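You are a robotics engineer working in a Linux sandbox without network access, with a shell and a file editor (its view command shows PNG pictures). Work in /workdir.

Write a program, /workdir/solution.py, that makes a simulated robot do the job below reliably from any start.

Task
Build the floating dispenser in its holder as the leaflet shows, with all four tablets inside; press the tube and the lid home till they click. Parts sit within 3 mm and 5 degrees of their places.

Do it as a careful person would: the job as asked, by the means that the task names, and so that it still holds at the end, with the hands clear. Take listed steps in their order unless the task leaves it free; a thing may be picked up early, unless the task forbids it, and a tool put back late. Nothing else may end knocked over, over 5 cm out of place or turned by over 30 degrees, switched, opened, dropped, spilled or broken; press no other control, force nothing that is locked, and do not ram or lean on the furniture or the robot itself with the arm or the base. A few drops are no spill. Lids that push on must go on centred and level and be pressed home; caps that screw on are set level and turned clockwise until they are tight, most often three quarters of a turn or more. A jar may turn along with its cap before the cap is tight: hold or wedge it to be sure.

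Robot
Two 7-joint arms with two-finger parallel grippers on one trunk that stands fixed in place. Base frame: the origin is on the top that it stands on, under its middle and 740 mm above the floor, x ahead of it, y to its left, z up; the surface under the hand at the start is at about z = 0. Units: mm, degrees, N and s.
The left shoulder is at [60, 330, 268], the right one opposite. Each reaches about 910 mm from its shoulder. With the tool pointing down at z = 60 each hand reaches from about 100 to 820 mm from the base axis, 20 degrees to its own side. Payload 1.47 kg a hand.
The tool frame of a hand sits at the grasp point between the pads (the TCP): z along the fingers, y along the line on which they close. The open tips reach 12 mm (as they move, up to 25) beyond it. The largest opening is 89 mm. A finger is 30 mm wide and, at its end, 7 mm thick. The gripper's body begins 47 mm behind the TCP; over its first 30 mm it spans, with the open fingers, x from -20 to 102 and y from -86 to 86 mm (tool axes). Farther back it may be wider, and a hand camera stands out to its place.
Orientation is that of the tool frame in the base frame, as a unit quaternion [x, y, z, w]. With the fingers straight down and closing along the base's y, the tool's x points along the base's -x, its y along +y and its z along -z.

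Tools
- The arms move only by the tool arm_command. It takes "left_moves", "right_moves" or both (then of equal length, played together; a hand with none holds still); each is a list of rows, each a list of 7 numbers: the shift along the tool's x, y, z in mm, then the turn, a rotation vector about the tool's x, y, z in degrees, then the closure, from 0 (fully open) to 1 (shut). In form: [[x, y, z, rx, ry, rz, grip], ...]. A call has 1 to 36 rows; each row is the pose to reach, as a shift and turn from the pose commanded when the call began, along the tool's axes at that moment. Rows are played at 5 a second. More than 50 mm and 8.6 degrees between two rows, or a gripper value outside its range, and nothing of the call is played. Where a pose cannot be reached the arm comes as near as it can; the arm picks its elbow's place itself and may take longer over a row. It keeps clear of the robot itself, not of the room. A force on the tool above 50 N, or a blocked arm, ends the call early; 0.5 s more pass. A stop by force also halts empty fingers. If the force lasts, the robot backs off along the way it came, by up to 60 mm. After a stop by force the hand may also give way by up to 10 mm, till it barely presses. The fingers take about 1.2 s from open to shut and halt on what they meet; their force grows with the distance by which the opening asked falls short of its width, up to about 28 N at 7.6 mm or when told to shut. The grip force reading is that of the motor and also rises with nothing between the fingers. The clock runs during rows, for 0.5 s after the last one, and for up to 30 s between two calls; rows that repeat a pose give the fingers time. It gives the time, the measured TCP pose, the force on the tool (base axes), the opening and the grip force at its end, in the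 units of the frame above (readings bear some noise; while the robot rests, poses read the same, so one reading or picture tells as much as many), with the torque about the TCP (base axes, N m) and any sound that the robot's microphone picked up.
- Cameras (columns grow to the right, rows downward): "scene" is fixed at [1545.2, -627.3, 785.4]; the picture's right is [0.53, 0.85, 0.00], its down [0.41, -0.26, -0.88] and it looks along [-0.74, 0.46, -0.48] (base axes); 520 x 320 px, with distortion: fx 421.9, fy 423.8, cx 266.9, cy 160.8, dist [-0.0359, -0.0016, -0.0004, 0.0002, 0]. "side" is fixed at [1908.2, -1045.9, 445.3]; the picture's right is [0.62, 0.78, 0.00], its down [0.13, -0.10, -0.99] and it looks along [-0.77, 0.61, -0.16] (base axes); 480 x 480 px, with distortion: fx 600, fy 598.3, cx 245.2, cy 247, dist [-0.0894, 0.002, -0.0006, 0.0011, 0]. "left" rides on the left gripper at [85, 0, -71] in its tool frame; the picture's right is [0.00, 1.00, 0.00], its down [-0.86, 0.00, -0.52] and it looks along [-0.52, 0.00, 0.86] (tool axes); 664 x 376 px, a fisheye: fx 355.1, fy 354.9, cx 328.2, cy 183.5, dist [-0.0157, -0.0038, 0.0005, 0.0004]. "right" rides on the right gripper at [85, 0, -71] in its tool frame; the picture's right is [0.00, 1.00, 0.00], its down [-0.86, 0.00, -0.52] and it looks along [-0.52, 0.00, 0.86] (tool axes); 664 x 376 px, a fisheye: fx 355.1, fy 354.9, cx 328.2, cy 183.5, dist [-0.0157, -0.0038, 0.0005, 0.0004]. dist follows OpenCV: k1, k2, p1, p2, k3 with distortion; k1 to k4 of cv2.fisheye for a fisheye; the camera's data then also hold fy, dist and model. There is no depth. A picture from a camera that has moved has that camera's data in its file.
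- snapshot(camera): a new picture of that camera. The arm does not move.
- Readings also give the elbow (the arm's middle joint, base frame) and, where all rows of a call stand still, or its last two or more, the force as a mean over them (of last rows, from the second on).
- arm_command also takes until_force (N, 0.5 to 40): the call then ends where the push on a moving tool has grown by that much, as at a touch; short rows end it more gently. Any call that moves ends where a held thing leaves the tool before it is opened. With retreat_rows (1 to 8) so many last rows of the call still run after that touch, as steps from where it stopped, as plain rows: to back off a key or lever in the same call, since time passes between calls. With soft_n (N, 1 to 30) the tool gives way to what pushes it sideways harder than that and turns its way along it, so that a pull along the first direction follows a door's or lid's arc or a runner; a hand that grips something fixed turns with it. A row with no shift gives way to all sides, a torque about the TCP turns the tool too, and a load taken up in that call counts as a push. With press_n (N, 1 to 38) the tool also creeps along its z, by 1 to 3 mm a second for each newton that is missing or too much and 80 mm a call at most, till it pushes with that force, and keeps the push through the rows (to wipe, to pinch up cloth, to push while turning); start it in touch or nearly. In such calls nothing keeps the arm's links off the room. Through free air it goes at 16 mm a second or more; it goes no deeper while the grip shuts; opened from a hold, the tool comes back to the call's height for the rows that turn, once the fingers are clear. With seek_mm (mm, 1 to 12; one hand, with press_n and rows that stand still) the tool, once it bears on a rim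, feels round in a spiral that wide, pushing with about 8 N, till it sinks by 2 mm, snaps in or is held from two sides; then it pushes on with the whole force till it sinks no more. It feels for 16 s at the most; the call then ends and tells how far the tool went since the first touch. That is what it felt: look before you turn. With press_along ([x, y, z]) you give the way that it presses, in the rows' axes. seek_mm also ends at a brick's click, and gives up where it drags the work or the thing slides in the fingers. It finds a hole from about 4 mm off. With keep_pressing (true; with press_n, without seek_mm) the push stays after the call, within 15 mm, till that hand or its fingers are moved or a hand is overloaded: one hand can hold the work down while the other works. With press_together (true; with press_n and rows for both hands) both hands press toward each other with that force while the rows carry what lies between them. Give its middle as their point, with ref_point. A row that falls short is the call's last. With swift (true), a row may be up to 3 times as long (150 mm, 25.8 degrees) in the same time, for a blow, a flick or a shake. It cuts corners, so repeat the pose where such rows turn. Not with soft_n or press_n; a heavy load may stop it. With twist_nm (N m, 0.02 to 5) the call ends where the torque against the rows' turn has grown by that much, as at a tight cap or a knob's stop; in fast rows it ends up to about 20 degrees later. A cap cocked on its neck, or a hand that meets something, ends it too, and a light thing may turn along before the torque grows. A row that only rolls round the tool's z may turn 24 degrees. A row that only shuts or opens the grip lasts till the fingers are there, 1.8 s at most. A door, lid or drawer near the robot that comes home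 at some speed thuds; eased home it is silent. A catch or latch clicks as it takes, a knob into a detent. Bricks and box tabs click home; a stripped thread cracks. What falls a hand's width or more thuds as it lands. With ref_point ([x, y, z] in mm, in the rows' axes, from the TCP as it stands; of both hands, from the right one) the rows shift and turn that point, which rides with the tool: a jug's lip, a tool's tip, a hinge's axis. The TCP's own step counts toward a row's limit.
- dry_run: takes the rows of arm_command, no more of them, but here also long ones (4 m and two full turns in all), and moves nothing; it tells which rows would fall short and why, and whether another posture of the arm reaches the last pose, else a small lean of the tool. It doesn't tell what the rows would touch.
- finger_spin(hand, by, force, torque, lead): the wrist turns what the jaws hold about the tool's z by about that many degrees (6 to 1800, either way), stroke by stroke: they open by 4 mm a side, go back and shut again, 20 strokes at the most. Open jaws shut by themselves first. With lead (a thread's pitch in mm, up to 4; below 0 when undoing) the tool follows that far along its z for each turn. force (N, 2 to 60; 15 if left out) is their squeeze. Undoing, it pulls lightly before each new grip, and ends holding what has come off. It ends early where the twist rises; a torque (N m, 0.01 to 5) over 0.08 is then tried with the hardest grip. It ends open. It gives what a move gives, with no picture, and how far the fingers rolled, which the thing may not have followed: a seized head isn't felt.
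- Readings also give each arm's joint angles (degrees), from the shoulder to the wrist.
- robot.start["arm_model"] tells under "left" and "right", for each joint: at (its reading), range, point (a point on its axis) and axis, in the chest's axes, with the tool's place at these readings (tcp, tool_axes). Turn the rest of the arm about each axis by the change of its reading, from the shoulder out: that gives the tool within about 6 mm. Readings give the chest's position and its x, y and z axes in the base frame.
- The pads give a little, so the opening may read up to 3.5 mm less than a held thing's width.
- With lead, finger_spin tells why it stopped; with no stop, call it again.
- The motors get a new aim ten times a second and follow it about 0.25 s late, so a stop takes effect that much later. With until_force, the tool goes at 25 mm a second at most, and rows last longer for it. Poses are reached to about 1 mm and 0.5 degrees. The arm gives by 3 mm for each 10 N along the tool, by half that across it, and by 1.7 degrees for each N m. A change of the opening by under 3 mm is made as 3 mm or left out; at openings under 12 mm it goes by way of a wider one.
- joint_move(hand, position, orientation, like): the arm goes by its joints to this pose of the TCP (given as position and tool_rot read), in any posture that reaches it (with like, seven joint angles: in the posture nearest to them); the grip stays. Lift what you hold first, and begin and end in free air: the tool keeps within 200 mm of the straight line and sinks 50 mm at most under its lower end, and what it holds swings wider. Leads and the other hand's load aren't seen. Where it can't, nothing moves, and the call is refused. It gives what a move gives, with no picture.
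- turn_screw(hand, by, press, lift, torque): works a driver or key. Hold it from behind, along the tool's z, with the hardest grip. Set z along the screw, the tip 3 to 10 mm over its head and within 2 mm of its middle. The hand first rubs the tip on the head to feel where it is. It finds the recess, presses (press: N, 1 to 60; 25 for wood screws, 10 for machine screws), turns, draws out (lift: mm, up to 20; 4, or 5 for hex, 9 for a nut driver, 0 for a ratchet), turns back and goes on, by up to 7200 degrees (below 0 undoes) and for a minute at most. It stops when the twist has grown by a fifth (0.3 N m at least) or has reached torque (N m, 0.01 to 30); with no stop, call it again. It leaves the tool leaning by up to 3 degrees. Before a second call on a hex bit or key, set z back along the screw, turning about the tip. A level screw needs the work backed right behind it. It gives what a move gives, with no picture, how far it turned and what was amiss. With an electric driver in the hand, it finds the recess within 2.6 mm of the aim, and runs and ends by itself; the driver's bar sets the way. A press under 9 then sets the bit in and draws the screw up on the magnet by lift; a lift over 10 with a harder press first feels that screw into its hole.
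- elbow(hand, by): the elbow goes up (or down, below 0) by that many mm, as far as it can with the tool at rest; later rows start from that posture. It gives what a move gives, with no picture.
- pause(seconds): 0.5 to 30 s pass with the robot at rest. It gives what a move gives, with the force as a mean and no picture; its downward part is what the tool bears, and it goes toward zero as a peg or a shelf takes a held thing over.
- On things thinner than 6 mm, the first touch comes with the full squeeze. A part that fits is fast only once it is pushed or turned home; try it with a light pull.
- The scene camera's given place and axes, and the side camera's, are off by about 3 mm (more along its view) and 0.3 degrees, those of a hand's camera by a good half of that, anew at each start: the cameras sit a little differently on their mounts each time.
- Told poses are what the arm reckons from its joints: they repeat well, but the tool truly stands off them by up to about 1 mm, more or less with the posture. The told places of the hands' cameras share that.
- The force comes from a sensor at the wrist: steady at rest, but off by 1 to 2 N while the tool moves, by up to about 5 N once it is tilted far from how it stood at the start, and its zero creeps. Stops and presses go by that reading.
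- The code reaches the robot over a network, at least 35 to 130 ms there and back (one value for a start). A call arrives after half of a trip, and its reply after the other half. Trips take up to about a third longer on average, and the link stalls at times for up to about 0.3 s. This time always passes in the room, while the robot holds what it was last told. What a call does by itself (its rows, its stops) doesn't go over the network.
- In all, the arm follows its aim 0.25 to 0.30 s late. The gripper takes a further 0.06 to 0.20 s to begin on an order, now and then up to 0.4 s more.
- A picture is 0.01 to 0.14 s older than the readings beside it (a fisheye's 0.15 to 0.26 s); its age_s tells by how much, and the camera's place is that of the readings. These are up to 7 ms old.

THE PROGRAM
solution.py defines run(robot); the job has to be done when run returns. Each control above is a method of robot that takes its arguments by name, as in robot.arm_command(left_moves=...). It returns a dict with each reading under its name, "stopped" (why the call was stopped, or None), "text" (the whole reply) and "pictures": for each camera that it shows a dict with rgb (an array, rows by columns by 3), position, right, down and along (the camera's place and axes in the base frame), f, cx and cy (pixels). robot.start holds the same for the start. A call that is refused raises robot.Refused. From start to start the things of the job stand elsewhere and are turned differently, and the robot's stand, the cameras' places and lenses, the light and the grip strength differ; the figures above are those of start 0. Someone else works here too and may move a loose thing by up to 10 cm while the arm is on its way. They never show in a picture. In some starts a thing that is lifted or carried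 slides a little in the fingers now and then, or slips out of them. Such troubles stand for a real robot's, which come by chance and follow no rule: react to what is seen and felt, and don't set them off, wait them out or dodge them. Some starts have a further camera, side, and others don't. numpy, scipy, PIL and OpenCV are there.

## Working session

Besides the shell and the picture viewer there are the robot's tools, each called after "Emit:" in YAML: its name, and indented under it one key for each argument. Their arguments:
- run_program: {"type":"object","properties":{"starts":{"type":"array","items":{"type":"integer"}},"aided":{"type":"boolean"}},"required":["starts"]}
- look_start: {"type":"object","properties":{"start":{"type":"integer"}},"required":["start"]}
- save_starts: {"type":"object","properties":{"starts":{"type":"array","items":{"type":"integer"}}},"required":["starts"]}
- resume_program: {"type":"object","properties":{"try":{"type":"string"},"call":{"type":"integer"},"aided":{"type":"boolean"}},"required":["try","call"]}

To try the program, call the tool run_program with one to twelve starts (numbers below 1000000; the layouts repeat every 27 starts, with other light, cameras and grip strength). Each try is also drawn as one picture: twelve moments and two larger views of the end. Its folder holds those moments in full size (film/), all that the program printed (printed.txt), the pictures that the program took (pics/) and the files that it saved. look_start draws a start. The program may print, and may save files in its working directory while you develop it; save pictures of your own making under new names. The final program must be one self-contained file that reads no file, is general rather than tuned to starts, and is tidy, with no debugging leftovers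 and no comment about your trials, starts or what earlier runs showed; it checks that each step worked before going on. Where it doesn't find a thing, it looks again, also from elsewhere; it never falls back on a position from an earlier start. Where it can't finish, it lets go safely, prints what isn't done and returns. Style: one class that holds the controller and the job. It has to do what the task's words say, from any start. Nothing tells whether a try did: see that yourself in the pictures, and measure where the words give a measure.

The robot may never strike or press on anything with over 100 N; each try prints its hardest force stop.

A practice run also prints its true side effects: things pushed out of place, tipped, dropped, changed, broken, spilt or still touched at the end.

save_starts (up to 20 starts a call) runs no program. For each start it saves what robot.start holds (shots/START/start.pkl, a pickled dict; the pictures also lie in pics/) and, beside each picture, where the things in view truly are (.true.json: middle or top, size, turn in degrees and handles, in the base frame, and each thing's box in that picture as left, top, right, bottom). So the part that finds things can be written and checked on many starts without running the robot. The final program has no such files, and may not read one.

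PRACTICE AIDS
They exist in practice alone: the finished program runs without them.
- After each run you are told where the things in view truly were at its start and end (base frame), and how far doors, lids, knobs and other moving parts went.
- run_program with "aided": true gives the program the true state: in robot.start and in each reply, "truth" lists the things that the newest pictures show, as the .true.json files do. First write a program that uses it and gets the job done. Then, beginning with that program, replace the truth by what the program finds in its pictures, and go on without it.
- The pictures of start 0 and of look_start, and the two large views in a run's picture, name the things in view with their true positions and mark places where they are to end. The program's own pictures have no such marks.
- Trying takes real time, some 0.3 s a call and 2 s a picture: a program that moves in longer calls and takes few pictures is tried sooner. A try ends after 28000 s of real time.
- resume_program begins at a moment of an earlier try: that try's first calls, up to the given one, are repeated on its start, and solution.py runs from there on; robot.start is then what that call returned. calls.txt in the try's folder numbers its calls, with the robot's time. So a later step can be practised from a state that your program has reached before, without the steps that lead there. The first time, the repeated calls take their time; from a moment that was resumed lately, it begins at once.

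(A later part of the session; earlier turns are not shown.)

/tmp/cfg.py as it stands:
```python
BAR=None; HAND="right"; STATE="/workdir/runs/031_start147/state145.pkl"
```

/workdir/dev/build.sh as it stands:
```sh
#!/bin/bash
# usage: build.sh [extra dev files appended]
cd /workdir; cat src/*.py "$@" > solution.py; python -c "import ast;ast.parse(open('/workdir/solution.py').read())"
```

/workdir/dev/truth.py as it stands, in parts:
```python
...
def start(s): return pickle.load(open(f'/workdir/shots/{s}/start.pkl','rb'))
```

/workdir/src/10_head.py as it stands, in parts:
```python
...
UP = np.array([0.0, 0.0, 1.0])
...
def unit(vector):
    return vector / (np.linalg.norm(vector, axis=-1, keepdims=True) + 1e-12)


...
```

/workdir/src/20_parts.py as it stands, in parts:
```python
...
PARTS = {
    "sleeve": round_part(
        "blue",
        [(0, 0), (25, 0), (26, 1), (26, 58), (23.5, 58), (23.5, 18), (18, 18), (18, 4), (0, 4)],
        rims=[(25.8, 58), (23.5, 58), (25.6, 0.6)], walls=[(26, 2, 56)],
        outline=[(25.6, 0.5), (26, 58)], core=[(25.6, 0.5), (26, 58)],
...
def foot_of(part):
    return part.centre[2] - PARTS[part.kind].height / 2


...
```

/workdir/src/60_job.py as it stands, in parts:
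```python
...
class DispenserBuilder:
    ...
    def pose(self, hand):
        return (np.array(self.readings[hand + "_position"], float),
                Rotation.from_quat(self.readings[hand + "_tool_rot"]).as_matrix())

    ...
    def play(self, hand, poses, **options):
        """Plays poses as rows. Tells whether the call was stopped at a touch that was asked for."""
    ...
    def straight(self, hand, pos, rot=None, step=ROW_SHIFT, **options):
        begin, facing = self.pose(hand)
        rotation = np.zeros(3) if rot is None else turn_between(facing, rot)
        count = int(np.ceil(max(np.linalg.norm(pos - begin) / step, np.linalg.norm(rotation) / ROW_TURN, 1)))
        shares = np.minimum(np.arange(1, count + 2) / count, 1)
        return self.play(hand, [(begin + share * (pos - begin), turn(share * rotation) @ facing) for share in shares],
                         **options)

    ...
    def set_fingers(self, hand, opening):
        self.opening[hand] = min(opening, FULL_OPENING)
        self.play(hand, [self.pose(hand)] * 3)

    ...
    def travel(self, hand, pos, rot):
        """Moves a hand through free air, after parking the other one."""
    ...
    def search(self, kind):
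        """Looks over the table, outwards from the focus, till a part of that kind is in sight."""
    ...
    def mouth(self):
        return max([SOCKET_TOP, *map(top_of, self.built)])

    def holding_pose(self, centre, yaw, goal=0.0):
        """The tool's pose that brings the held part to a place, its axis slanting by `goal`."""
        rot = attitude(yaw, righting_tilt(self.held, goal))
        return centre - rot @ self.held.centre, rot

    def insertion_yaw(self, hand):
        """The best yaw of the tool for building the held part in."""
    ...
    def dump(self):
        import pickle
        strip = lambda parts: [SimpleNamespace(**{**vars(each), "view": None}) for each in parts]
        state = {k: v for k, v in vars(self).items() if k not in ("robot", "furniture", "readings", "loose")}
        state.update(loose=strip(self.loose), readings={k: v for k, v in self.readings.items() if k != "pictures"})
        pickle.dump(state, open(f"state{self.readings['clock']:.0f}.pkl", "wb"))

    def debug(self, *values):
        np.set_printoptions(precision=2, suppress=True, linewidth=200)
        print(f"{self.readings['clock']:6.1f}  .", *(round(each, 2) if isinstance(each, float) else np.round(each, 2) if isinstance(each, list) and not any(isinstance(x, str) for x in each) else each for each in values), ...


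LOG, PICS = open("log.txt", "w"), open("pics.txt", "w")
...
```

Emit:
resume_program:
  try: "runs/031_start147"
  call: 83

```text
start 147: the program ran to its end; ended at 151 s after 19 calls; force stops 0; side effects: none; picture: runs/032_start147/film.png
truly, at the start (base frame, mm): flow sleeve middle [342.0, 45.0, 29.0], turned -164.0 degrees; ballast weight middle [234.0, -69.0, 7.0], turned 133.0 degrees; biofilm tablet middle [322.0, -257.0, 8.0], turned 59.0 degrees; biofilm tablet middle [398.0, -269.0, 8.0], turned 3.0 degrees; biofilm tablet middle [447.0, -11.0, 8.0], turned -130.0 degrees; biofilm tablet middle [458.0, -97.0, 8.0], turned 164.0 degrees; float middle [263.0, 242.0, 19.0], turned 0.0 degrees; tablet tube middle [502.0, 120.0, 27.0], turned 179.0 degrees; dispenser lid middle [157.0, -130.0, 9.0], turned -132.0 degrees; leaflet middle [600.0, -334.0, 133.0], turned -91.0 degrees
truly, at the end (base frame, mm): flow sleeve middle [330.0, -150.0, 41.0], turned -176.0 degrees; ballast weight middle [330.0, -151.0, 23.0], turned 137.0 degrees; biofilm tablet middle [322.0, -257.0, 8.0], turned 59.0 degrees; biofilm tablet middle [398.0, -269.0, 8.0], turned 3.0 degrees; biofilm tablet middle [447.0, -11.0, 8.0], turned -130.0 degrees; biofilm tablet middle [458.0, -97.0, 8.0], turned 164.0 degrees; float middle [263.0, 242.0, 19.0], turned 0.0 degrees; tablet tube middle [502.0, 120.0, 27.0], turned 179.0 degrees; dispenser lid middle [157.0, -130.0, 9.0], turned -132.0 degrees; leaflet middle [600.0, -334.0, 133.0], turned -91.0 degrees
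```

```bash
cd /workdir && cat $(ls -d runs/* | tail -1)/log.txt
```

```text
 130.3  . inspect right sleeve [ 329.78 -148.93   41.32] 0.97 ballast 2 0 False
 132.4  . inspect right sleeve [ 329.91 -149.45   41.14] 0.94 ballast 2 1 False
 135.0  . inspect right sleeve [ 329.51 -148.59   41.23] 0.95 ballast 2 2 False
 135.0  . edge [ 329.51 -148.72   41.32] [ 329.32 -150.68   33.5 ] 41.85 0.77 3
 141.5  . tip [ 0.5  -0.24  0.58] [ 0.1  0.1 -0.2] False
 142.5  . tip [-0.03  0.43 -0.52] [ 0.  -0.6 -0.1] False
 143.9  . tip [-0.13  0.23  0.28] [0.4 0.5 1.3] False
 145.8  . tip [ 0.12 -0.76 -0.22] [ 0.   0.4 -0.5] False
 150.8  . inspect right sleeve [ 330.99 -149.38   41.09] 0.94 ballast 2 4 True
 150.8 s  the ballast is in
```

```bash
cd /workdir && bash dev/build.sh
```

```text
(no output)
```

Emit:
run_program:
  starts: [158,159,160,161,163,164,165,166,167,168,169,170]

```text
start 158: the program ran to its end; ended at 445 s after 279 calls; force stops 0; side effects: none; picture: runs/033_start158/film.png
truly, at the start (base frame, mm): flow sleeve middle [165.0, 233.0, 29.0], turned 49.0 degrees; ballast weight middle [371.0, 218.0, 7.0], turned -26.0 degrees; biofilm tablet middle [232.0, 16.0, 8.0], turned -107.0 degrees; biofilm tablet middle [300.0, -269.0, 8.0], turned 22.0 degrees; biofilm tablet middle [244.0, 151.0, 8.0], turned -152.0 degrees; biofilm tablet middle [366.0, -199.0, 8.0], turned 47.0 degrees; float middle [437.0, 383.0, 19.0], turned -152.0 degrees; tablet tube middle [259.0, 359.0, 27.0], turned -70.0 degrees; dispenser lid middle [464.0, -211.0, 9.0], turned 30.0 degrees; leaflet middle [688.0, -66.0, 133.0], turned -86.0 degrees
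truly, at the end (base frame, mm): flow sleeve middle [330.0, 50.0, 41.0], turned 10.0 degrees; ballast weight middle [329.0, 50.0, 23.0], turned -39.0 degrees; biofilm tablet middle [330.0, 50.0, 42.0], turned -72.0 degrees; biofilm tablet middle [330.0, 50.0, 74.0], turned 47.0 degrees; biofilm tablet middle [331.0, 51.0, 90.0], turned -178.0 degrees; biofilm tablet middle [331.0, 49.0, 58.0], turned 58.0 degrees; float middle [330.0, 50.0, 123.0], turned 148.0 degrees; tablet tube middle [330.0, 50.0, 93.0], turned -155.0 degrees; dispenser lid middle [330.0, 50.0, 151.0], turned 30.0 degrees
Done: the dispenser is built.

start 159: the program ran to its end; ended at 447 s after 299 calls; force stops 0; side effects: none; picture: runs/033_start159/film.png
truly, at the start (base frame, mm): flow sleeve middle [146.0, 19.0, 29.0], turned 10.0 degrees; ballast weight middle [248.0, 233.0, 7.0], turned 151.0 degrees; biofilm tablet middle [353.0, 60.0, 8.0], turned -127.0 degrees; biofilm tablet middle [510.0, -236.0, 8.0], turned 97.0 degrees; biofilm tablet middle [443.0, -44.0, 8.0], turned -164.0 degrees; biofilm tablet middle [399.0, -337.0, 8.0], turned 62.0 degrees; float middle [403.0, 262.0, 19.0], turned 72.0 degrees; tablet tube middle [447.0, 83.0, 27.0], turned -84.0 degrees; dispenser lid middle [167.0, -152.0, 9.0], turned 38.0 degrees; leaflet middle [679.0, -129.0, 133.0], turned -97.0 degrees
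truly, at the end (base frame, mm): flow sleeve middle [330.0, -99.0, 41.0], turned -16.0 degrees; ballast weight middle [329.0, -99.0, 23.0], turned 98.0 degrees; biofilm tablet middle [330.0, -100.0, 74.0], turned -136.0 degrees; biofilm tablet middle [329.0, -98.0, 58.0], turned 131.0 degrees; biofilm tablet middle [330.0, -99.0, 42.0], turned -154.0 degrees; biofilm tablet middle [329.0, -99.0, 90.0], turned 97.0 degrees; float middle [330.0, -100.0, 123.0], turned 27.0 degrees; tablet tube middle [330.0, -99.0, 93.0], turned -117.0 degrees; dispenser lid middle [330.0, -99.0, 151.0], turned 23.0 degrees
 198.9 s  setback: the tube is not where or as it was seen
Done: the dispenser is built.

start 160: the program ran to its end; ended at 491 s after 317 calls; force stops 0; side effects: none; picture: runs/033_start160/film.png
truly, at the start (base frame, mm): flow sleeve middle [247.0, 3.0, 29.0], turned 146.0 degrees; ballast weight middle [260.0, 114.0, 7.0], turned -6.0 degrees; biofilm tablet middle [362.0, 4.0, 8.0], turned 10.0 degrees; biofilm tablet middle [163.0, -205.0, 8.0], turned -24.0 degrees; biofilm tablet middle [480.0, -106.0, 8.0], turned -88.0 degrees; biofilm tablet middle [349.0, -348.0, 8.0], turned 29.0 degrees; float middle [455.0, 164.0, 19.0], turned -78.0 degrees; tablet tube middle [443.0, -195.0, 27.0], turned 30.0 degrees; dispenser lid middle [224.0, -373.0, 9.0], turned -133.0 degrees; leaflet middle [686.0, -237.0, 133.0], turned -85.0 degrees
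truly, at the end (base frame, mm): flow sleeve middle [330.0, -150.0, 41.0], turned 121.0 degrees; biofilm tablet middle [330.0, -150.0, 42.0], turned 1.0 degrees; biofilm tablet middle [329.0, -151.0, 90.0], turned -44.0 degrees; biofilm tablet middle [332.0, -150.0, 58.0], turned -91.0 degrees; biofilm tablet middle [329.0, -149.0, 74.0], turned 31.0 degrees; float middle [331.0, -150.0, 123.0], turned -88.0 degrees; tablet tube middle [330.0, -150.0, 93.0], turned 91.0 degrees; dispenser lid middle [330.0, -150.0, 151.0], turned -82.0 degrees
Done: the dispenser is built.

start 161: the program ran to its end; ended at 511 s after 326 calls; force stops 0; side effects: none; picture: runs/033_start161/film.png
truly, at the start (base frame, mm): flow sleeve middle [265.0, -71.0, 29.0], turned -95.0 degrees; ballast weight middle [233.0, 142.0, 7.0], turned -70.0 degrees; biofilm tablet middle [68.0, 128.0, 8.0], turned -41.0 degrees; biofilm tablet middle [324.0, 160.0, 8.0], turned 47.0 degrees; biofilm tablet middle [433.0, 149.0, 8.0], turned -26.0 degrees; biofilm tablet middle [193.0, -213.0, 8.0], turned 104.0 degrees; float middle [531.0, 292.0, 19.0], turned 131.0 degrees; tablet tube middle [146.0, -50.0, 27.0], turned -46.0 degrees; dispenser lid middle [420.0, 34.0, 9.0], turned -138.0 degrees; leaflet middle [601.0, -83.0, 133.0], turned -85.0 degrees
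truly, at the end (base frame, mm): flow sleeve middle [280.0, 50.0, 41.0], turned -123.0 degrees; ballast weight middle [280.0, 51.0, 23.0], turned -83.0 degrees; biofilm tablet middle [280.0, 49.0, 74.0], turned -68.0 degrees; biofilm tablet middle [279.0, 51.0, 58.0], turned 55.0 degrees; biofilm tablet middle [280.0, 51.0, 42.0], turned -14.0 degrees; biofilm tablet middle [280.0, 51.0, 90.0], turned 130.0 degrees; float middle [280.0, 51.0, 123.0], turned 56.0 degrees; tablet tube middle [280.0, 50.0, 93.0], turned 6.0 degrees; dispenser lid middle [280.0, 50.0, 151.0], turned -148.0 degrees
  63.5 s  setback: the sleeve is not where or as it was seen
  79.1 s  setback: the sleeve is not where or as it was seen
 196.7 s  setback: the tube slipped out of the fingers
 438.6 s  setback: the float slipped out of the fingers
Done: the dispenser is built.

start 163: the program ran to its end; ended at 440 s after 288 calls; force stops 0; side effects: none; picture: runs/033_start163/film.png
truly, at the start (base frame, mm): flow sleeve middle [218.0, 137.0, 29.0], turned 70.0 degrees; ballast weight middle [161.0, -51.0, 7.0], turned -75.0 degrees; biofilm tablet middle [395.0, 154.0, 8.0], turned 99.0 degrees; biofilm tablet middle [257.0, -176.0, 8.0], turned 176.0 degrees; biofilm tablet middle [200.0, -272.0, 8.0], turned -127.0 degrees; biofilm tablet middle [400.0, 57.0, 8.0], turned -59.0 degrees; float middle [521.0, 242.0, 19.0], turned 170.0 degrees; tablet tube middle [435.0, -187.0, 27.0], turned -89.0 degrees; dispenser lid middle [230.0, 19.0, 9.0], turned -20.0 degrees; leaflet middle [654.0, -173.0, 133.0], turned -91.0 degrees
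truly, at the end (base frame, mm): flow sleeve middle [331.0, -50.0, 41.0], turned 42.0 degrees; ballast weight middle [330.0, -50.0, 23.0], turned -102.0 degrees; biofilm tablet middle [331.0, -50.0, 42.0], turned 89.0 degrees; biofilm tablet middle [330.0, -51.0, 74.0], turned -164.0 degrees; biofilm tablet middle [330.0, -50.0, 90.0], turned -149.0 degrees; biofilm tablet middle [329.0, -50.0, 58.0], turned -64.0 degrees; float middle [330.0, -51.0, 123.0], turned 121.0 degrees; tablet tube middle [331.0, -50.0, 93.0], turned -83.0 degrees; dispenser lid middle [331.0, -50.0, 151.0], turned -16.0 degrees
Done: the dispenser is built.

start 164: the program ran to its end; ended at 474 s after 306 calls; force stops 0; side effects: none; picture: runs/033_start164/film.png
truly, at the start (base frame, mm): flow sleeve middle [281.0, 92.0, 29.0], turned 24.0 degrees; ballast weight middle [387.0, 56.0, 7.0], turned -48.0 degrees; biofilm tablet middle [195.0, 202.0, 8.0], turned 41.0 degrees; biofilm tablet middle [225.0, -207.0, 8.0], turned -84.0 degrees; biofilm tablet middle [187.0, -104.0, 8.0], turned -178.0 degrees; biofilm tablet middle [454.0, 52.0, 8.0], turned -21.0 degrees; float middle [456.0, 320.0, 19.0], turned -153.0 degrees; tablet tube middle [367.0, -111.0, 27.0], turned 53.0 degrees; dispenser lid middle [124.0, -17.0, 9.0], turned -87.0 degrees; leaflet middle [622.0, -65.0, 133.0], turned -94.0 degrees
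truly, at the end (base frame, mm): flow sleeve middle [280.0, -49.0, 41.0], turned 14.0 degrees; ballast weight middle [279.0, -49.0, 23.0], turned -52.0 degrees; biofilm tablet middle [279.0, -49.0, 90.0], turned 51.0 degrees; biofilm tablet middle [280.0, -48.0, 74.0], turned -65.0 degrees; biofilm tablet middle [280.0, -50.0, 58.0], turned -167.0 degrees; biofilm tablet middle [279.0, -49.0, 42.0], turned -45.0 degrees; float middle [280.0, -49.0, 123.0], turned 151.0 degrees; tablet tube middle [280.0, -49.0, 93.0], turned 71.0 degrees; dispenser lid middle [280.0, -49.0, 151.0], turned -102.0 degrees
Done: the dispenser is built.

start 165: the program ran to its end; ended at 448 s after 292 calls; force stops 0; side effects: none; picture: runs/033_start165/film.png
truly, at the start (base frame, mm): flow sleeve middle [472.0, 223.0, 29.0], turned 35.0 degrees; ballast weight middle [285.0, 162.0, 7.0], turned 87.0 degrees; biofilm tablet middle [364.0, -236.0, 8.0], turned 130.0 degrees; biofilm tablet middle [415.0, -86.0, 8.0], turned 86.0 degrees; biofilm tablet middle [220.0, 83.0, 8.0], turned 19.0 degrees; biofilm tablet middle [482.0, 57.0, 8.0], turned 33.0 degrees; float middle [324.0, 354.0, 19.0], turned -8.0 degrees; tablet tube middle [123.0, 121.0, 27.0], turned -93.0 degrees; dispenser lid middle [125.0, -90.0, 9.0], turned -142.0 degrees; leaflet middle [645.0, -134.0, 133.0], turned -90.0 degrees
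truly, at the end (base frame, mm): flow sleeve middle [330.0, 51.0, 41.0], turned 26.0 degrees; ballast weight middle [330.0, 52.0, 23.0], turned 90.0 degrees; biofilm tablet middle [330.0, 51.0, 74.0], turned 152.0 degrees; biofilm tablet middle [329.0, 50.0, 42.0], turned 82.0 degrees; biofilm tablet middle [330.0, 51.0, 90.0], turned -11.0 degrees; float middle [330.0, 51.0, 123.0], turned -67.0 degrees; tablet tube middle [330.0, 51.0, 93.0], turned -54.0 degrees; dispenser lid middle [330.0, 51.0, 151.0], turned -107.0 degrees
  93.9 s  setback: the ballast slipped out of the fingers
 125.0 s  setback: the tube can't be taken where it is
Done: the dispenser is built.

start 166: the program ran to its end; ended at 594 s after 372 calls; force stops 0; side effects: none; picture: runs/033_start166/film.png
truly, at the start (base frame, mm): flow sleeve middle [168.0, 232.0, 29.0], turned 113.0 degrees; ballast weight middle [214.0, 306.0, 7.0], turned 165.0 degrees; biofilm tablet middle [422.0, 45.0, 8.0], turned 175.0 degrees; biofilm tablet middle [358.0, -103.0, 8.0], turned -154.0 degrees; biofilm tablet middle [166.0, 76.0, 8.0], turned -173.0 degrees; biofilm tablet middle [182.0, -82.0, 8.0], turned 146.0 degrees; float middle [499.0, 364.0, 19.0], turned 169.0 degrees; tablet tube middle [327.0, 270.0, 27.0], turned 166.0 degrees; dispenser lid middle [303.0, 164.0, 9.0], turned 63.0 degrees; leaflet middle [636.0, 25.0, 133.0], turned -94.0 degrees
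truly, at the end (base frame, mm): flow sleeve middle [280.0, 51.0, 41.0], turned 90.0 degrees; ballast weight middle [279.0, 50.0, 23.0], turned 9.0 degrees; biofilm tablet middle [281.0, 51.0, 58.0], turned 164.0 degrees; biofilm tablet middle [280.0, 50.0, 42.0], turned -148.0 degrees; biofilm tablet middle [281.0, 51.0, 90.0], turned 175.0 degrees; biofilm tablet middle [280.0, 50.0, 74.0], turned 160.0 degrees; float middle [280.0, 50.0, 123.0], turned -175.0 degrees; tablet tube middle [280.0, 51.0, 93.0], turned 72.0 degrees; dispenser lid middle [280.0, 51.0, 151.0], turned 53.0 degrees
 192.5 s  setback: the ballast slipped out of the fingers
 210.0 s  setback: the ballast slipped out of the fingers
 455.7 s  setback: the fingers closed to 0.0 mm, which is no lid
 460.0 s  setback: the lid is not where or as it was seen
 531.9 s  setback: the holder is out of this hand's reach
Done: the dispenser is built.

start 167: the program ran to its end; ended at 353 s after 245 calls; force stops 0; side effects: none; picture: runs/033_start167/film.png
truly, at the start (base frame, mm): flow sleeve middle [600.0, -149.0, 29.0], turned 51.0 degrees; ballast weight middle [446.0, 150.0, 7.0], turned -81.0 degrees; biofilm tablet middle [366.0, 99.0, 8.0], turned -66.0 degrees; biofilm tablet middle [277.0, -45.0, 8.0], turned -143.0 degrees; biofilm tablet middle [425.0, -24.0, 8.0], turned -21.0 degrees; biofilm tablet middle [452.0, 65.0, 8.0], turned -99.0 degrees; float middle [664.0, 155.0, 19.0], turned 148.0 degrees; tablet tube middle [780.0, -164.0, 27.0], turned 11.0 degrees; dispenser lid middle [447.0, -164.0, 9.0], turned -77.0 degrees; leaflet middle [415.0, -384.0, 133.0], turned -174.0 degrees
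truly, at the end (base frame, mm): flow sleeve middle [550.0, -31.0, 41.0], turned 66.0 degrees; ballast weight middle [549.0, -31.0, 23.0], turned -121.0 degrees; biofilm tablet middle [551.0, -30.0, 74.0], turned -91.0 degrees; biofilm tablet middle [549.0, -31.0, 90.0], turned -162.0 degrees; biofilm tablet middle [551.0, -30.0, 42.0], turned -42.0 degrees; biofilm tablet middle [550.0, -30.0, 58.0], turned -105.0 degrees; float middle [551.0, -31.0, 123.0], turned 129.0 degrees; tablet tube middle [550.0, -31.0, 93.0], turned 176.0 degrees; dispenser lid middle [550.0, -31.0, 151.0], turned -57.0 degrees; leaflet middle [415.0, -384.0, 133.0], turned -174.0 degrees
Done: the dispenser is built.

start 168: the program ran to its end; ended at 546 s after 371 calls; force stops 0; side effects: none; picture: runs/033_start168/film.png
truly, at the start (base frame, mm): flow sleeve middle [227.0, 17.0, 29.0], turned -103.0 degrees; ballast weight middle [240.0, -61.0, 7.0], turned -126.0 degrees; biofilm tablet middle [416.0, 26.0, 8.0], turned 72.0 degrees; biofilm tablet middle [111.0, -422.0, 8.0], turned 119.0 degrees; biofilm tablet middle [451.0, -89.0, 8.0], turned -77.0 degrees; biofilm tablet middle [389.0, -304.0, 8.0], turned 124.0 degrees; float middle [370.0, 225.0, 19.0], turned -4.0 degrees; tablet tube middle [192.0, 171.0, 27.0], turned -142.0 degrees; dispenser lid middle [190.0, -171.0, 9.0], turned -125.0 degrees; leaflet middle [662.0, -338.0, 133.0], turned -78.0 degrees
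truly, at the end (base frame, mm): flow sleeve middle [329.0, -150.0, 41.0], turned -128.0 degrees; ballast weight middle [328.0, -149.0, 23.0], turned -162.0 degrees; biofilm tablet middle [328.0, -150.0, 90.0], turned 16.0 degrees; biofilm tablet middle [329.0, -151.0, 58.0], turned -147.0 degrees; biofilm tablet middle [330.0, -150.0, 74.0], turned -125.0 degrees; biofilm tablet middle [329.0, -151.0, 42.0], turned 97.0 degrees; float middle [329.0, -150.0, 123.0], turned -41.0 degrees; tablet tube middle [329.0, -150.0, 93.0], turned -116.0 degrees; dispenser lid middle [329.0, -150.0, 151.0], turned -115.0 degrees
 224.4 s  setback: the tablet slipped out of the fingers
 233.8 s  setback: the tablet is not seen in its place
 258.4 s  setback: the tablet slipped out of the fingers
 414.3 s  setback: the fingers closed to 0.0 mm, which is no tablet
 416.4 s  setback: the tablet is not where or as it was seen
 446.0 s  setback: the tablet slipped out of the fingers
Done: the dispenser is built.

start 169: the program ran to its end; ended at 405 s after 278 calls; force stops 0; side effects: none; picture: runs/033_start169/film.png
truly, at the start (base frame, mm): flow sleeve middle [478.0, 114.0, 29.0], turned 83.0 degrees; ballast weight middle [286.0, -80.0, 7.0], turned -10.0 degrees; biofilm tablet middle [738.0, -79.0, 8.0], turned 157.0 degrees; biofilm tablet middle [364.0, -22.0, 8.0], turned 163.0 degrees; biofilm tablet middle [400.0, -200.0, 8.0], turned 113.0 degrees; biofilm tablet middle [673.0, 33.0, 8.0], turned 80.0 degrees; float middle [268.0, 158.0, 19.0], turned 56.0 degrees; tablet tube middle [595.0, -195.0, 27.0], turned 150.0 degrees; dispenser lid middle [623.0, 113.0, 9.0], turned 33.0 degrees; leaflet middle [592.0, 342.0, 133.0],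 turned 1.0 degrees
truly, at the end (base frame, mm): flow sleeve middle [501.0, -21.0, 41.0], turned 67.0 degrees; ballast weight middle [500.0, -20.0, 23.0], turned -23.0 degrees; biofilm tablet middle [501.0, -21.0, 90.0], turned -172.0 degrees; biofilm tablet middle [501.0, -21.0, 42.0], turned 149.0 degrees; biofilm tablet middle [500.0, -22.0, 58.0], turned 134.0 degrees; biofilm tablet middle [500.0, -19.0, 74.0], turned 67.0 degrees; float middle [501.0, -21.0, 123.0], turned 26.0 degrees; tablet tube middle [501.0, -21.0, 93.0], turned 179.0 degrees; dispenser lid middle [501.0, -21.0, 151.0], turned 12.0 degrees; leaflet middle [592.0, 342.0, 133.0], turned 1.0 degrees
 130.8 s  setback: the tube is not where or as it was seen
Done: the dispenser is built.

start 170: the program ran to its end; ended at 415 s after 275 calls; force stops 0; side effects: none; picture: runs/033_start170/film.png
truly, at the start (base frame, mm): flow sleeve middle [278.0, 209.0, 29.0], turned -65.0 degrees; ballast weight middle [206.0, 128.0, 7.0], turned 165.0 degrees; biofilm tablet middle [196.0, 207.0, 8.0], turned 28.0 degrees; biofilm tablet middle [467.0, -17.0, 8.0], turned -26.0 degrees; biofilm tablet middle [443.0, 49.0, 8.0], turned -128.0 degrees; biofilm tablet middle [381.0, -183.0, 8.0], turned 157.0 degrees; float middle [231.0, 374.0, 19.0], turned 173.0 degrees; tablet tube middle [170.0, -56.0, 27.0], turned -146.0 degrees; dispenser lid middle [370.0, 203.0, 9.0], turned 17.0 degrees; leaflet middle [639.0, 16.0, 133.0], turned -87.0 degrees
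truly, at the end (base frame, mm): flow sleeve middle [330.0, 50.0, 41.0], turned -76.0 degrees; ballast weight middle [329.0, 51.0, 23.0], turned 136.0 degrees; biofilm tablet middle [331.0, 49.0, 74.0], turned -70.0 degrees; biofilm tablet middle [329.0, 50.0, 42.0], turned -38.0 degrees; biofilm tablet middle [329.0, 49.0, 58.0], turned -130.0 degrees; biofilm tablet middle [330.0, 49.0, 90.0], turned -180.0 degrees; float middle [330.0, 49.0, 123.0], turned 108.0 degrees; tablet tube middle [330.0, 50.0, 93.0], turned 121.0 degrees; dispenser lid middle [330.0, 50.0, 151.0], turned -3.0 degrees
Done: the dispenser is built.
```

```bash
cd /workdir && python - <<'E'
import glob,re,numpy as np
for d in sorted(glob.glob('/workdir/runs/0[123]*')):
    try: L=open(d+'/log.txt').read().splitlines()
    except: continue
    H=None
    for i,l in enumerate(L):
        m=re.search(r'holder at \[(.*?)\]',l)
        if m: H=np.array(m[1].split(),float)
        if ' . slip' in l and H is not None:
            p=np.array(re.findall(r'\[(.*?)\]',l)[-1].split(),float); g=[x for x in L[:i] if '. grip' in x][-1]
            k=g.split()[3]; nxt=[x for x in L[i:] if '. locate' in x]
            q=np.array(re.findall(r'\[(.*?)\]',nxt[0])[0].split(),float) if nxt else None
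            print(d[-12:],k,'dt',round(float(l.split()[0])-float(g.split()[0]),1),'z',p[2].round(),'to holder',np.linalg.norm(p[:2]-H).round(),'landed off',None if q is None else (np.linalg.norm(q[:2]-p[:2]).round(),q[2]))
E
```

```text
s/018_start6 sleeve dt 1.8 z 133.0 to holder 195.0 landed off (np.float64(0.0), np.float64(29.0))
022_start114 tablet dt 3.1 z 216.0 to holder 166.0 landed off (np.float64(332.0), np.float64(8.0))
022_start120 tablet dt 1.1 z 106.0 to holder 107.0 landed off (np.float64(1.0), np.float64(8.0))
022_start122 tablet dt 3.3 z 168.0 to holder 178.0 landed off (np.float64(51.0), np.float64(8.0))
023_start124 sleeve dt 2.6 z 122.0 to holder 193.0 landed off (np.float64(58.0), np.float64(29.0))
023_start126 lid dt 1.5 z 106.0 to holder 121.0 landed off (np.float64(2.0), np.float64(8.5))
023_start131 sleeve dt 2.9 z 121.0 to holder 38.0 landed off (np.float64(107.0), np.float64(29.0))
023_start134 float dt 1.6 z 106.0 to holder 355.0 landed off (np.float64(5.0), np.float64(19.0))
025_start120 lid dt 8.8 z 155.0 to holder 261.0 landed off (np.float64(454.0), np.float64(29.0))
025_start125 sleeve dt 6.3 z 158.0 to holder 213.0 landed off (np.float64(66.0), np.float64(29.0))
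027_start135 tablet dt 1.2 z 105.0 to holder 144.0 landed off (np.float64(138.0), np.float64(8.0))
027_start137 tablet dt 4.1 z 217.0 to holder 120.0 landed off (np.float64(336.0), np.float64(8.0))
027_start139 lid dt 4.5 z 214.0 to holder 72.0 landed off (np.float64(109.0), np.float64(8.5))
027_start140 float dt 4.6 z 234.0 to holder 111.0 landed off (np.float64(87.0), np.float64(19.0))
027_start145 tablet dt 4.6 z 216.0 to holder 6.0 landed off (np.float64(158.0), np.float64(8.0))
031_start149 ballast dt 1.8 z 105.0 to holder 118.0 landed off (np.float64(19.0), np.float64(6.5))
031_start154 tube dt 1.9 z 106.0 to holder 269.0 landed off (np.float64(27.0), np.float64(27.3))
031_start154 tablet dt 1.5 z 105.0 to holder 277.0 landed off (np.float64(155.0), np.float64(8.0))
033_start161 tube dt 3.5 z 105.0 to holder 223.0 landed off (np.float64(71.0), np.float64(27.3))
033_start161 float dt 1.6 z 105.0 to holder 350.0 landed off (np.float64(9.0), np.float64(19.0))
033_start165 ballast dt 1.5 z 103.0 to holder 119.0 landed off (np.float64(3.0), np.float64(6.5))
033_start166 ballast dt 3.0 z 112.0 to holder 306.0 landed off (np.float64(70.0), np.float64(6.5))
033_start166 ballast dt 1.3 z 105.0 to holder 368.0 landed off (np.float64(0.0), np.float64(6.5))
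033_start168 tablet dt 5.2 z 220.0 to holder 22.0 landed off (np.float64(183.0), np.float64(8.0))
033_start168 tablet dt 1.1 z 105.0 to holder 199.0 landed off (np.float64(331.0), np.float64(8.0))
033_start168 tablet dt 4.2 z 217.0 to holder 147.0 landed off (np.float64(63.0), np.float64(8.0))
```

```bash
cd /workdir && cat > dev/inject.py <<'E'


class Injected(DispenserBuilder):
    def insert(self, hand):
        index = len(self.built)
        if index in self.plan:
            self.plan.remove(index)
            kind, yaw = self.held.kind, self.insertion_yaw(hand)
            seat = self.seat(hand, kind)
            over = seat.centre + UP * (self.mouth() - foot_of(seat) + 30)
            way = unit((self.pose(hand)[0] - over) * [1, 1, 0])
            r, speed = self.rng.uniform(*OFFSETS), self.rng.choice([0, 0, 12, 25])
            pos, rot = self.holding_pose(over + way * (r + 1.5 * speed), yaw)
            self.travel(hand, pos, rot)
            held, self.held = self.held, None
            self.opening[hand] = PARTS[kind].width + 10
            self.play(hand, [(pos - way * speed * k, rot) for k in (1, 2, 3, 3)])
            print(f"{self.readings['clock']:6.1f} s  dropped {kind} r={r:.0f} v={speed * 5}")
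            self.debug("dropped", kind, r, speed)
            self.straight(hand, self.pose(hand)[0] + 30 * UP)
            self.held = held
            self.set_fingers(hand, 0.0)
        super().insert(hand)

    def note(self, text):
        print(f"{self.readings['clock']:6.1f} s  {text}", file=LOG, flush=True)
        if text.startswith("setback"):
            self.dump()
            self.shown = getattr(self, "shown", 0) + 1
            if "slipped" not in text: print(f"   {self.readings['clock']:.0f} {text[9:70]}")


MOST_SETBACKS = LIMIT


def run(robot):
    b = Injected(robot)
    b.rng = np.random.default_rng(int(abs(robot.start["pictures"]["left"]["rgb"].astype(int).sum())))
    b.plan = list(KINDS)
    b.run()
E
echo 'OFFSETS=(5,60); LIMIT=3; KINDS=(0,1,2,3,5,7,8)' > /tmp/cfg.py; bash dev/build.sh /tmp/cfg.py dev/inject.py
```

```text
(no output)
```

Emit:
run_program:
  starts: [5,7,17,19,20,22,8,1]

```text
start 5: the program ran to its end; ended at 123 s after 73 calls; force stops 0; side effects: none; picture: runs/034_start5/film.png
truly, at the start (base frame, mm): flow sleeve middle [600.0, -149.0, 29.0], turned 51.0 degrees; ballast weight middle [446.0, 150.0, 7.0], turned -81.0 degrees; biofilm tablet middle [366.0, 99.0, 8.0], turned -66.0 degrees; biofilm tablet middle [277.0, -45.0, 8.0], turned -143.0 degrees; biofilm tablet middle [425.0, -24.0, 8.0], turned -21.0 degrees; biofilm tablet middle [452.0, 65.0, 8.0], turned -99.0 degrees; float middle [664.0, 155.0, 19.0], turned 148.0 degrees; tablet tube middle [780.0, -164.0, 27.0], turned 11.0 degrees; dispenser lid middle [447.0, -164.0, 9.0], turned -77.0 degrees; leaflet middle [415.0, -384.0, 133.0], turned -174.0 degrees
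truly, at the end (base frame, mm): flow sleeve middle [742.0, -157.0, 26.0], turned -34.0 degrees; ballast weight middle [446.0, 150.0, 7.0], turned -81.0 degrees; biofilm tablet middle [366.0, 99.0, 8.0], turned -66.0 degrees; biofilm tablet middle [277.0, -45.0, 8.0], turned -143.0 degrees; biofilm tablet middle [425.0, -24.0, 8.0], turned -21.0 degrees; biofilm tablet middle [452.0, 65.0, 8.0], turned -99.0 degrees; float middle [664.0, 155.0, 19.0], turned 148.0 degrees; tablet tube middle [810.0, -246.0, 27.0], turned 176.0 degrees; dispenser lid middle [447.0, -164.0, 9.0], turned -77.0 degrees; leaflet middle [415.0, -384.0, 133.0], turned -174.0 degrees
  74.3 s  dropped sleeve r=29 v=125
   89 the sleeve is not seen in its place
   114 the sleeve can't be taken where it is
   117 the sleeve can't be taken where it is
Stopped: the sleeve can't be taken where it is.
Not done: the sleeve is not in; the ballast is not in; the tube is not in; the tablet is not in; the tablet is not in; the tablet is not in; the tablet is not in; the float is not in; the lid is not in.

start 7: the program ran to its end; ended at 134 s after 90 calls; force stops 0; side effects: none; picture: runs/034_start7/film.png
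truly, at the start (base frame, mm): flow sleeve middle [478.0, 115.0, 29.0], turned 83.0 degrees; ballast weight middle [286.0, -80.0, 7.0], turned -10.0 degrees; biofilm tablet middle [738.0, -78.0, 8.0], turned 157.0 degrees; biofilm tablet middle [364.0, -22.0, 8.0], turned 163.0 degrees; biofilm tablet middle [400.0, -200.0, 8.0], turned 113.0 degrees; biofilm tablet middle [673.0, 33.0, 8.0], turned 80.0 degrees; float middle [268.0, 158.0, 19.0], turned 56.0 degrees; tablet tube middle [595.0, -194.0, 27.0], turned 150.0 degrees; dispenser lid middle [623.0, 113.0, 9.0], turned 33.0 degrees; leaflet middle [592.0, 342.0, 133.0], turned 1.0 degrees
truly, at the end (base frame, mm): flow sleeve middle [490.0, 56.0, 35.0], turned 64.0 degrees; ballast weight middle [286.0, -80.0, 7.0], turned -10.0 degrees; biofilm tablet middle [738.0, -78.0, 8.0], turned 157.0 degrees; biofilm tablet middle [364.0, -22.0, 8.0], turned 163.0 degrees; biofilm tablet middle [400.0, -200.0, 8.0], turned 113.0 degrees; biofilm tablet middle [673.0, 33.0, 8.0], turned 80.0 degrees; float middle [268.0, 158.0, 19.0], turned 56.0 degrees; tablet tube middle [595.0, -194.0, 27.0], turned 150.0 degrees; dispenser lid middle [623.0, 113.0, 9.0], turned 33.0 degrees; leaflet middle [592.0, 342.0, 133.0], turned 1.0 degrees
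  68.3 s  dropped sleeve r=52 v=60
   83 the sleeve is not seen in its place
   110 the sleeve is not where or as it was seen
   125 the sleeve is not where or as it was seen
Stopped: the sleeve is not where or as it was seen.
Not done: the sleeve is not in; the ballast is not in; the tube is not in; the tablet is not in; the tablet is not in; the tablet is not in; the tablet is not in; the float is not in; the lid is not in.

start 17: the program ran to its end; ended at 434 s after 293 calls; force stops 0; side effects: none; picture: runs/034_start17/film.png
truly, at the start (base frame, mm): flow sleeve middle [629.0, -6.0, 29.0], turned -115.0 degrees; ballast weight middle [493.0, -167.0, 7.0], turned 121.0 degrees; biofilm tablet middle [686.0, -189.0, 8.0], turned -55.0 degrees; biofilm tablet middle [436.0, -81.0, 8.0], turned -7.0 degrees; biofilm tablet middle [549.0, 13.0, 8.0], turned -81.0 degrees; biofilm tablet middle [547.0, 95.0, 8.0], turned 24.0 degrees; float middle [176.0, 24.0, 19.0], turned -22.0 degrees; tablet tube middle [352.0, 141.0, 27.0], turned 56.0 degrees; dispenser lid middle [485.0, 191.0, 9.0], turned -75.0 degrees; leaflet middle [506.0, 366.0, 133.0], turned 7.0 degrees
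truly, at the end (base frame, mm): flow sleeve middle [450.0, 30.0, 41.0], turned 101.0 degrees; ballast weight middle [474.0, -37.0, 13.0], turned -62.0 degrees; biofilm tablet middle [686.0, -189.0, 8.0], turned -55.0 degrees; biofilm tablet middle [436.0, -81.0, 8.0], turned -7.0 degrees; biofilm tablet middle [548.0, 13.0, 8.0], turned -81.0 degrees; biofilm tablet middle [547.0, 95.0, 8.0], turned 24.0 degrees; float middle [176.0, 24.0, 19.0], turned -22.0 degrees; tablet tube middle [352.0, 141.0, 27.0], turned 56.0 degrees; dispenser lid middle [485.0, 191.0, 9.0], turned -75.0 degrees; leaflet middle [506.0, 366.0, 133.0], turned 7.0 degrees
 107.7 s  dropped sleeve r=50 v=0
   119 the sleeve is not seen in its place
   178 the sleeve is not where or as it was seen
 305.3 s  dropped ballast r=11 v=125
   317 the ballast is not seen in its place
   381 the ballast did not come to hand
   427 the ballast did not come to hand
Stopped: the ballast did not come to hand.
Not done: the ballast is not in; the tube is not in; the tablet is not in; the tablet is not in; the tablet is not in; the tablet is not in; the float is not in; the lid is not in.

start 19: the program ran to its end; ended at 110 s after 69 calls; force stops 0; side effects: none; picture: runs/034_start19/film.png
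truly, at the start (base frame, mm): flow sleeve middle [602.0, -115.0, 29.0], turned -101.0 degrees; ballast weight middle [368.0, -92.0, 7.0], turned -141.0 degrees; biofilm tablet middle [478.0, 173.0, 8.0], turned 157.0 degrees; biofilm tablet middle [666.0, -37.0, 8.0], turned -145.0 degrees; biofilm tablet middle [726.0, -180.0, 8.0], turned -49.0 degrees; biofilm tablet middle [602.0, -44.0, 8.0], turned 178.0 degrees; float middle [202.0, -63.0, 19.0], turned 35.0 degrees; tablet tube middle [283.0, 110.0, 27.0], turned 85.0 degrees; dispenser lid middle [603.0, 160.0, 9.0], turned -90.0 degrees
truly, at the end (base frame, mm): flow sleeve middle [407.0, -103.0, 26.0], turned -176.0 degrees; ballast weight middle [368.0, -92.0, 7.0], turned -141.0 degrees; biofilm tablet middle [478.0, 173.0, 8.0], turned 157.0 degrees; biofilm tablet middle [666.0, -37.0, 8.0], turned -145.0 degrees; biofilm tablet middle [726.0, -180.0, 8.0], turned -49.0 degrees; biofilm tablet middle [602.0, -44.0, 8.0], turned 178.0 degrees; float middle [202.0, -63.0, 19.0], turned 35.0 degrees; tablet tube middle [283.0, 110.0, 27.0], turned 85.0 degrees; dispenser lid middle [603.0, 160.0, 9.0], turned -90.0 degrees
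  70.2 s  dropped sleeve r=50 v=0
   83 the sleeve is not seen in its place
   100 the sleeve can't be taken where it is
   102 the sleeve can't be taken where it is
Stopped: the sleeve can't be taken where it is.
Not done: the sleeve is not in; the ballast is not in; the tube is not in; the tablet is not in; the tablet is not in; the tablet is not in; the tablet is not in; the float is not in; the lid is not in.

start 20: the program ran to its end; ended at 394 s after 237 calls; force stops 0; side effects: none; picture: runs/034_start20/film.png
truly, at the start (base frame, mm): flow sleeve middle [720.0, 122.0, 29.0], turned -130.0 degrees; ballast weight middle [624.0, -202.0, 7.0], turned 125.0 degrees; biofilm tablet middle [435.0, -203.0, 8.0], turned -99.0 degrees; biofilm tablet middle [313.0, -36.0, 8.0], turned -7.0 degrees; biofilm tablet middle [205.0, 34.0, 8.0], turned 73.0 degrees; biofilm tablet middle [212.0, 190.0, 8.0], turned -82.0 degrees; float middle [674.0, -63.0, 19.0], turned 116.0 degrees; tablet tube middle [505.0, 199.0, 27.0], turned 154.0 degrees; dispenser lid middle [297.0, -133.0, 9.0], turned -131.0 degrees; leaflet middle [475.0, -354.0, 133.0], turned 180.0 degrees
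truly, at the end (base frame, mm): flow sleeve middle [450.0, -29.0, 41.0], turned -118.0 degrees; ballast weight middle [450.0, -29.0, 23.0], turned 152.0 degrees; biofilm tablet middle [435.0, -203.0, 8.0], turned -99.0 degrees; biofilm tablet middle [313.0, -36.0, 8.0], turned -7.0 degrees; biofilm tablet middle [205.0, 34.0, 8.0], turned 73.0 degrees; biofilm tablet middle [212.0, 190.0, 8.0], turned -82.0 degrees; float middle [674.0, -63.0, 19.0], turned 116.0 degrees; tablet tube middle [388.0, 128.0, 26.0], turned 76.0 degrees; dispenser lid middle [297.0, -133.0, 9.0], turned -131.0 degrees; leaflet middle [475.0, -354.0, 133.0], turned 180.0 degrees
  76.0 s  dropped sleeve r=53 v=0
   89 the sleeve is not seen in its place
 164.6 s  dropped ballast r=56 v=0
   182 the ballast is not seen in its place
 276.1 s  dropped tube r=26 v=60
   288 the tube is not seen in its place
   328 the tube did not come down on the table
   337 the tube did not come down on the table
Stopped: the tube did not come down on the table.
   346 the tube did not come down on the table
   369 the tube did not come down on the table
   382 the tube did not come down on the table
Not done: the tube is not in; the tablet is not in; the tablet is not in; the tablet is not in; the tablet is not in; the float is not in; the lid is not in.

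start 22: the program ran to its end; ended at 376 s after 212 calls; force stops 0; side effects: none; picture: runs/034_start22/film.png
truly, at the start (base frame, mm): flow sleeve middle [504.0, -298.0, 29.0], turned 120.0 degrees; ballast weight middle [272.0, -200.0, 7.0], turned 133.0 degrees; biofilm tablet middle [334.0, -71.0, 8.0], turned -115.0 degrees; biofilm tablet middle [482.0, -57.0, 8.0], turned -74.0 degrees; biofilm tablet middle [548.0, -157.0, 8.0], turned 165.0 degrees; biofilm tablet middle [642.0, -244.0, 8.0], turned -32.0 degrees; float middle [191.0, 208.0, 19.0], turned 11.0 degrees; tablet tube middle [192.0, -78.0, 27.0], turned 59.0 degrees; dispenser lid middle [462.0, -440.0, 9.0], turned 1.0 degrees; leaflet middle [682.0, 12.0, 133.0], turned -55.0 degrees
truly, at the end (base frame, mm): flow sleeve middle [418.0, -173.0, 63.0], turned 138.0 degrees; ballast weight middle [272.0, -200.0, 7.0], turned 133.0 degrees; biofilm tablet middle [334.0, -71.0, 8.0], turned -115.0 degrees; biofilm tablet middle [482.0, -57.0, 8.0], turned -74.0 degrees; biofilm tablet middle [548.0, -157.0, 8.0], turned 165.0 degrees; biofilm tablet middle [642.0, -244.0, 8.0], turned -32.0 degrees; float middle [191.0, 208.0, 19.0], turned 11.0 degrees; tablet tube middle [192.0, -78.0, 27.0], turned 59.0 degrees; dispenser lid middle [462.0, -440.0, 9.0], turned 1.0 degrees
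  76.8 s  dropped sleeve r=18 v=0
   92 the sleeve is not seen in its place
   246 the left hand has no good view of the holder
   266 the sleeve is not where or as it was seen
   372 no sleeve is on the table
Stopped: no sleeve is on the table.
Not done: the sleeve is not in; the ballast is not in; the tube is not in; the tablet is not in; the tablet is not in; the tablet is not in; the tablet is not in; the float is not in; the lid is not in.

start 8: the program ran to its end; ended at 238 s after 135 calls; force stops 0; side effects: none; picture: runs/034_start8/film.png
truly, at the start (base frame, mm): flow sleeve middle [278.0, 209.0, 29.0], turned -65.0 degrees; ballast weight middle [206.0, 128.0, 7.0], turned 165.0 degrees; biofilm tablet middle [196.0, 208.0, 8.0], turned 28.0 degrees; biofilm tablet middle [467.0, -17.0, 8.0], turned -26.0 degrees; biofilm tablet middle [443.0, 50.0, 8.0], turned -128.0 degrees; biofilm tablet middle [381.0, -183.0, 8.0], turned 157.0 degrees; float middle [231.0, 375.0, 19.0], turned 173.0 degrees; tablet tube middle [170.0, -56.0, 27.0], turned -146.0 degrees; dispenser lid middle [369.0, 203.0, 9.0], turned 17.0 degrees; leaflet middle [639.0, 16.0, 133.0], turned -87.0 degrees
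truly, at the end (base frame, mm): flow sleeve middle [358.0, 129.0, 35.0], turned -13.0 degrees; ballast weight middle [206.0, 128.0, 7.0], turned 165.0 degrees; biofilm tablet middle [196.0, 208.0, 8.0], turned 28.0 degrees; biofilm tablet middle [467.0, -17.0, 8.0], turned -26.0 degrees; biofilm tablet middle [443.0, 50.0, 8.0], turned -128.0 degrees; biofilm tablet middle [381.0, -183.0, 8.0], turned 157.0 degrees; float middle [231.0, 375.0, 19.0], turned 173.0 degrees; tablet tube middle [170.0, -56.0, 27.0], turned -146.0 degrees; dispenser lid middle [369.0, 203.0, 9.0], turned 17.0 degrees
  76.4 s  dropped sleeve r=36 v=125
   92 the sleeve is not seen in its place
   213 no sleeve is on the table
   231 the sleeve is not seen in its place
Stopped: the sleeve is not seen in its place.
Not done: the sleeve is not in; the ballast is not in; the tube is not in; the tablet is not in; the tablet is not in; the tablet is not in; the tablet is not in; the float is not in; the lid is not in.

start 1: the program ran to its end; ended at 838 s after 525 calls; force stops 0; side effects: none; picture: runs/034_start1/film.png
truly, at the start (base frame, mm): flow sleeve middle [218.0, 137.0, 29.0], turned 70.0 degrees; ballast weight middle [161.0, -51.0, 7.0], turned -75.0 degrees; biofilm tablet middle [395.0, 154.0, 8.0], turned 99.0 degrees; biofilm tablet middle [257.0, -175.0, 8.0], turned 176.0 degrees; biofilm tablet middle [200.0, -272.0, 8.0], turned -127.0 degrees; biofilm tablet middle [400.0, 57.0, 8.0], turned -58.0 degrees; float middle [521.0, 242.0, 19.0], turned 170.0 degrees; tablet tube middle [435.0, -187.0, 27.0], turned -89.0 degrees; dispenser lid middle [230.0, 19.0, 9.0], turned -20.0 degrees; leaflet middle [654.0, -173.0, 133.0], turned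 -91.0 degrees
truly, at the end (base frame, mm): flow sleeve middle [329.0, -51.0, 41.0], turned 45.0 degrees; ballast weight middle [330.0, -51.0, 23.0], turned -69.0 degrees; biofilm tablet middle [329.0, -52.0, 42.0], turned -13.0 degrees; biofilm tablet middle [330.0, -52.0, 90.0], turned 105.0 degrees; biofilm tablet middle [329.0, -52.0, 74.0], turned -65.0 degrees; biofilm tablet middle [329.0, -50.0, 58.0], turned -71.0 degrees; float middle [445.0, 195.0, 19.0], turned 115.0 degrees; tablet tube middle [329.0, -51.0, 93.0], turned 15.0 degrees; dispenser lid middle [249.0, 149.0, 9.0], turned 0.0 degrees
  72.2 s  dropped sleeve r=16 v=60
   90 the sleeve is not seen in its place
 210.2 s  dropped ballast r=7 v=0
 281.2 s  dropped tube r=19 v=0
   302 the tube is not seen in its place
 403.6 s  dropped tablet r=53 v=0
   416 the tablet is not seen in its place
   439 the fingers met something on the way to the tablet
 522.0 s  dropped tablet r=32 v=0
   534 the tablet is not seen in its place
 714.7 s  dropped float r=13 v=60
   726 the float is not seen in its place
   745 the float is not where or as it was seen
   827 the float is not where or as it was seen
Stopped: the float is not where or as it was seen.
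Not done: the float is not in; the lid is not in.
```

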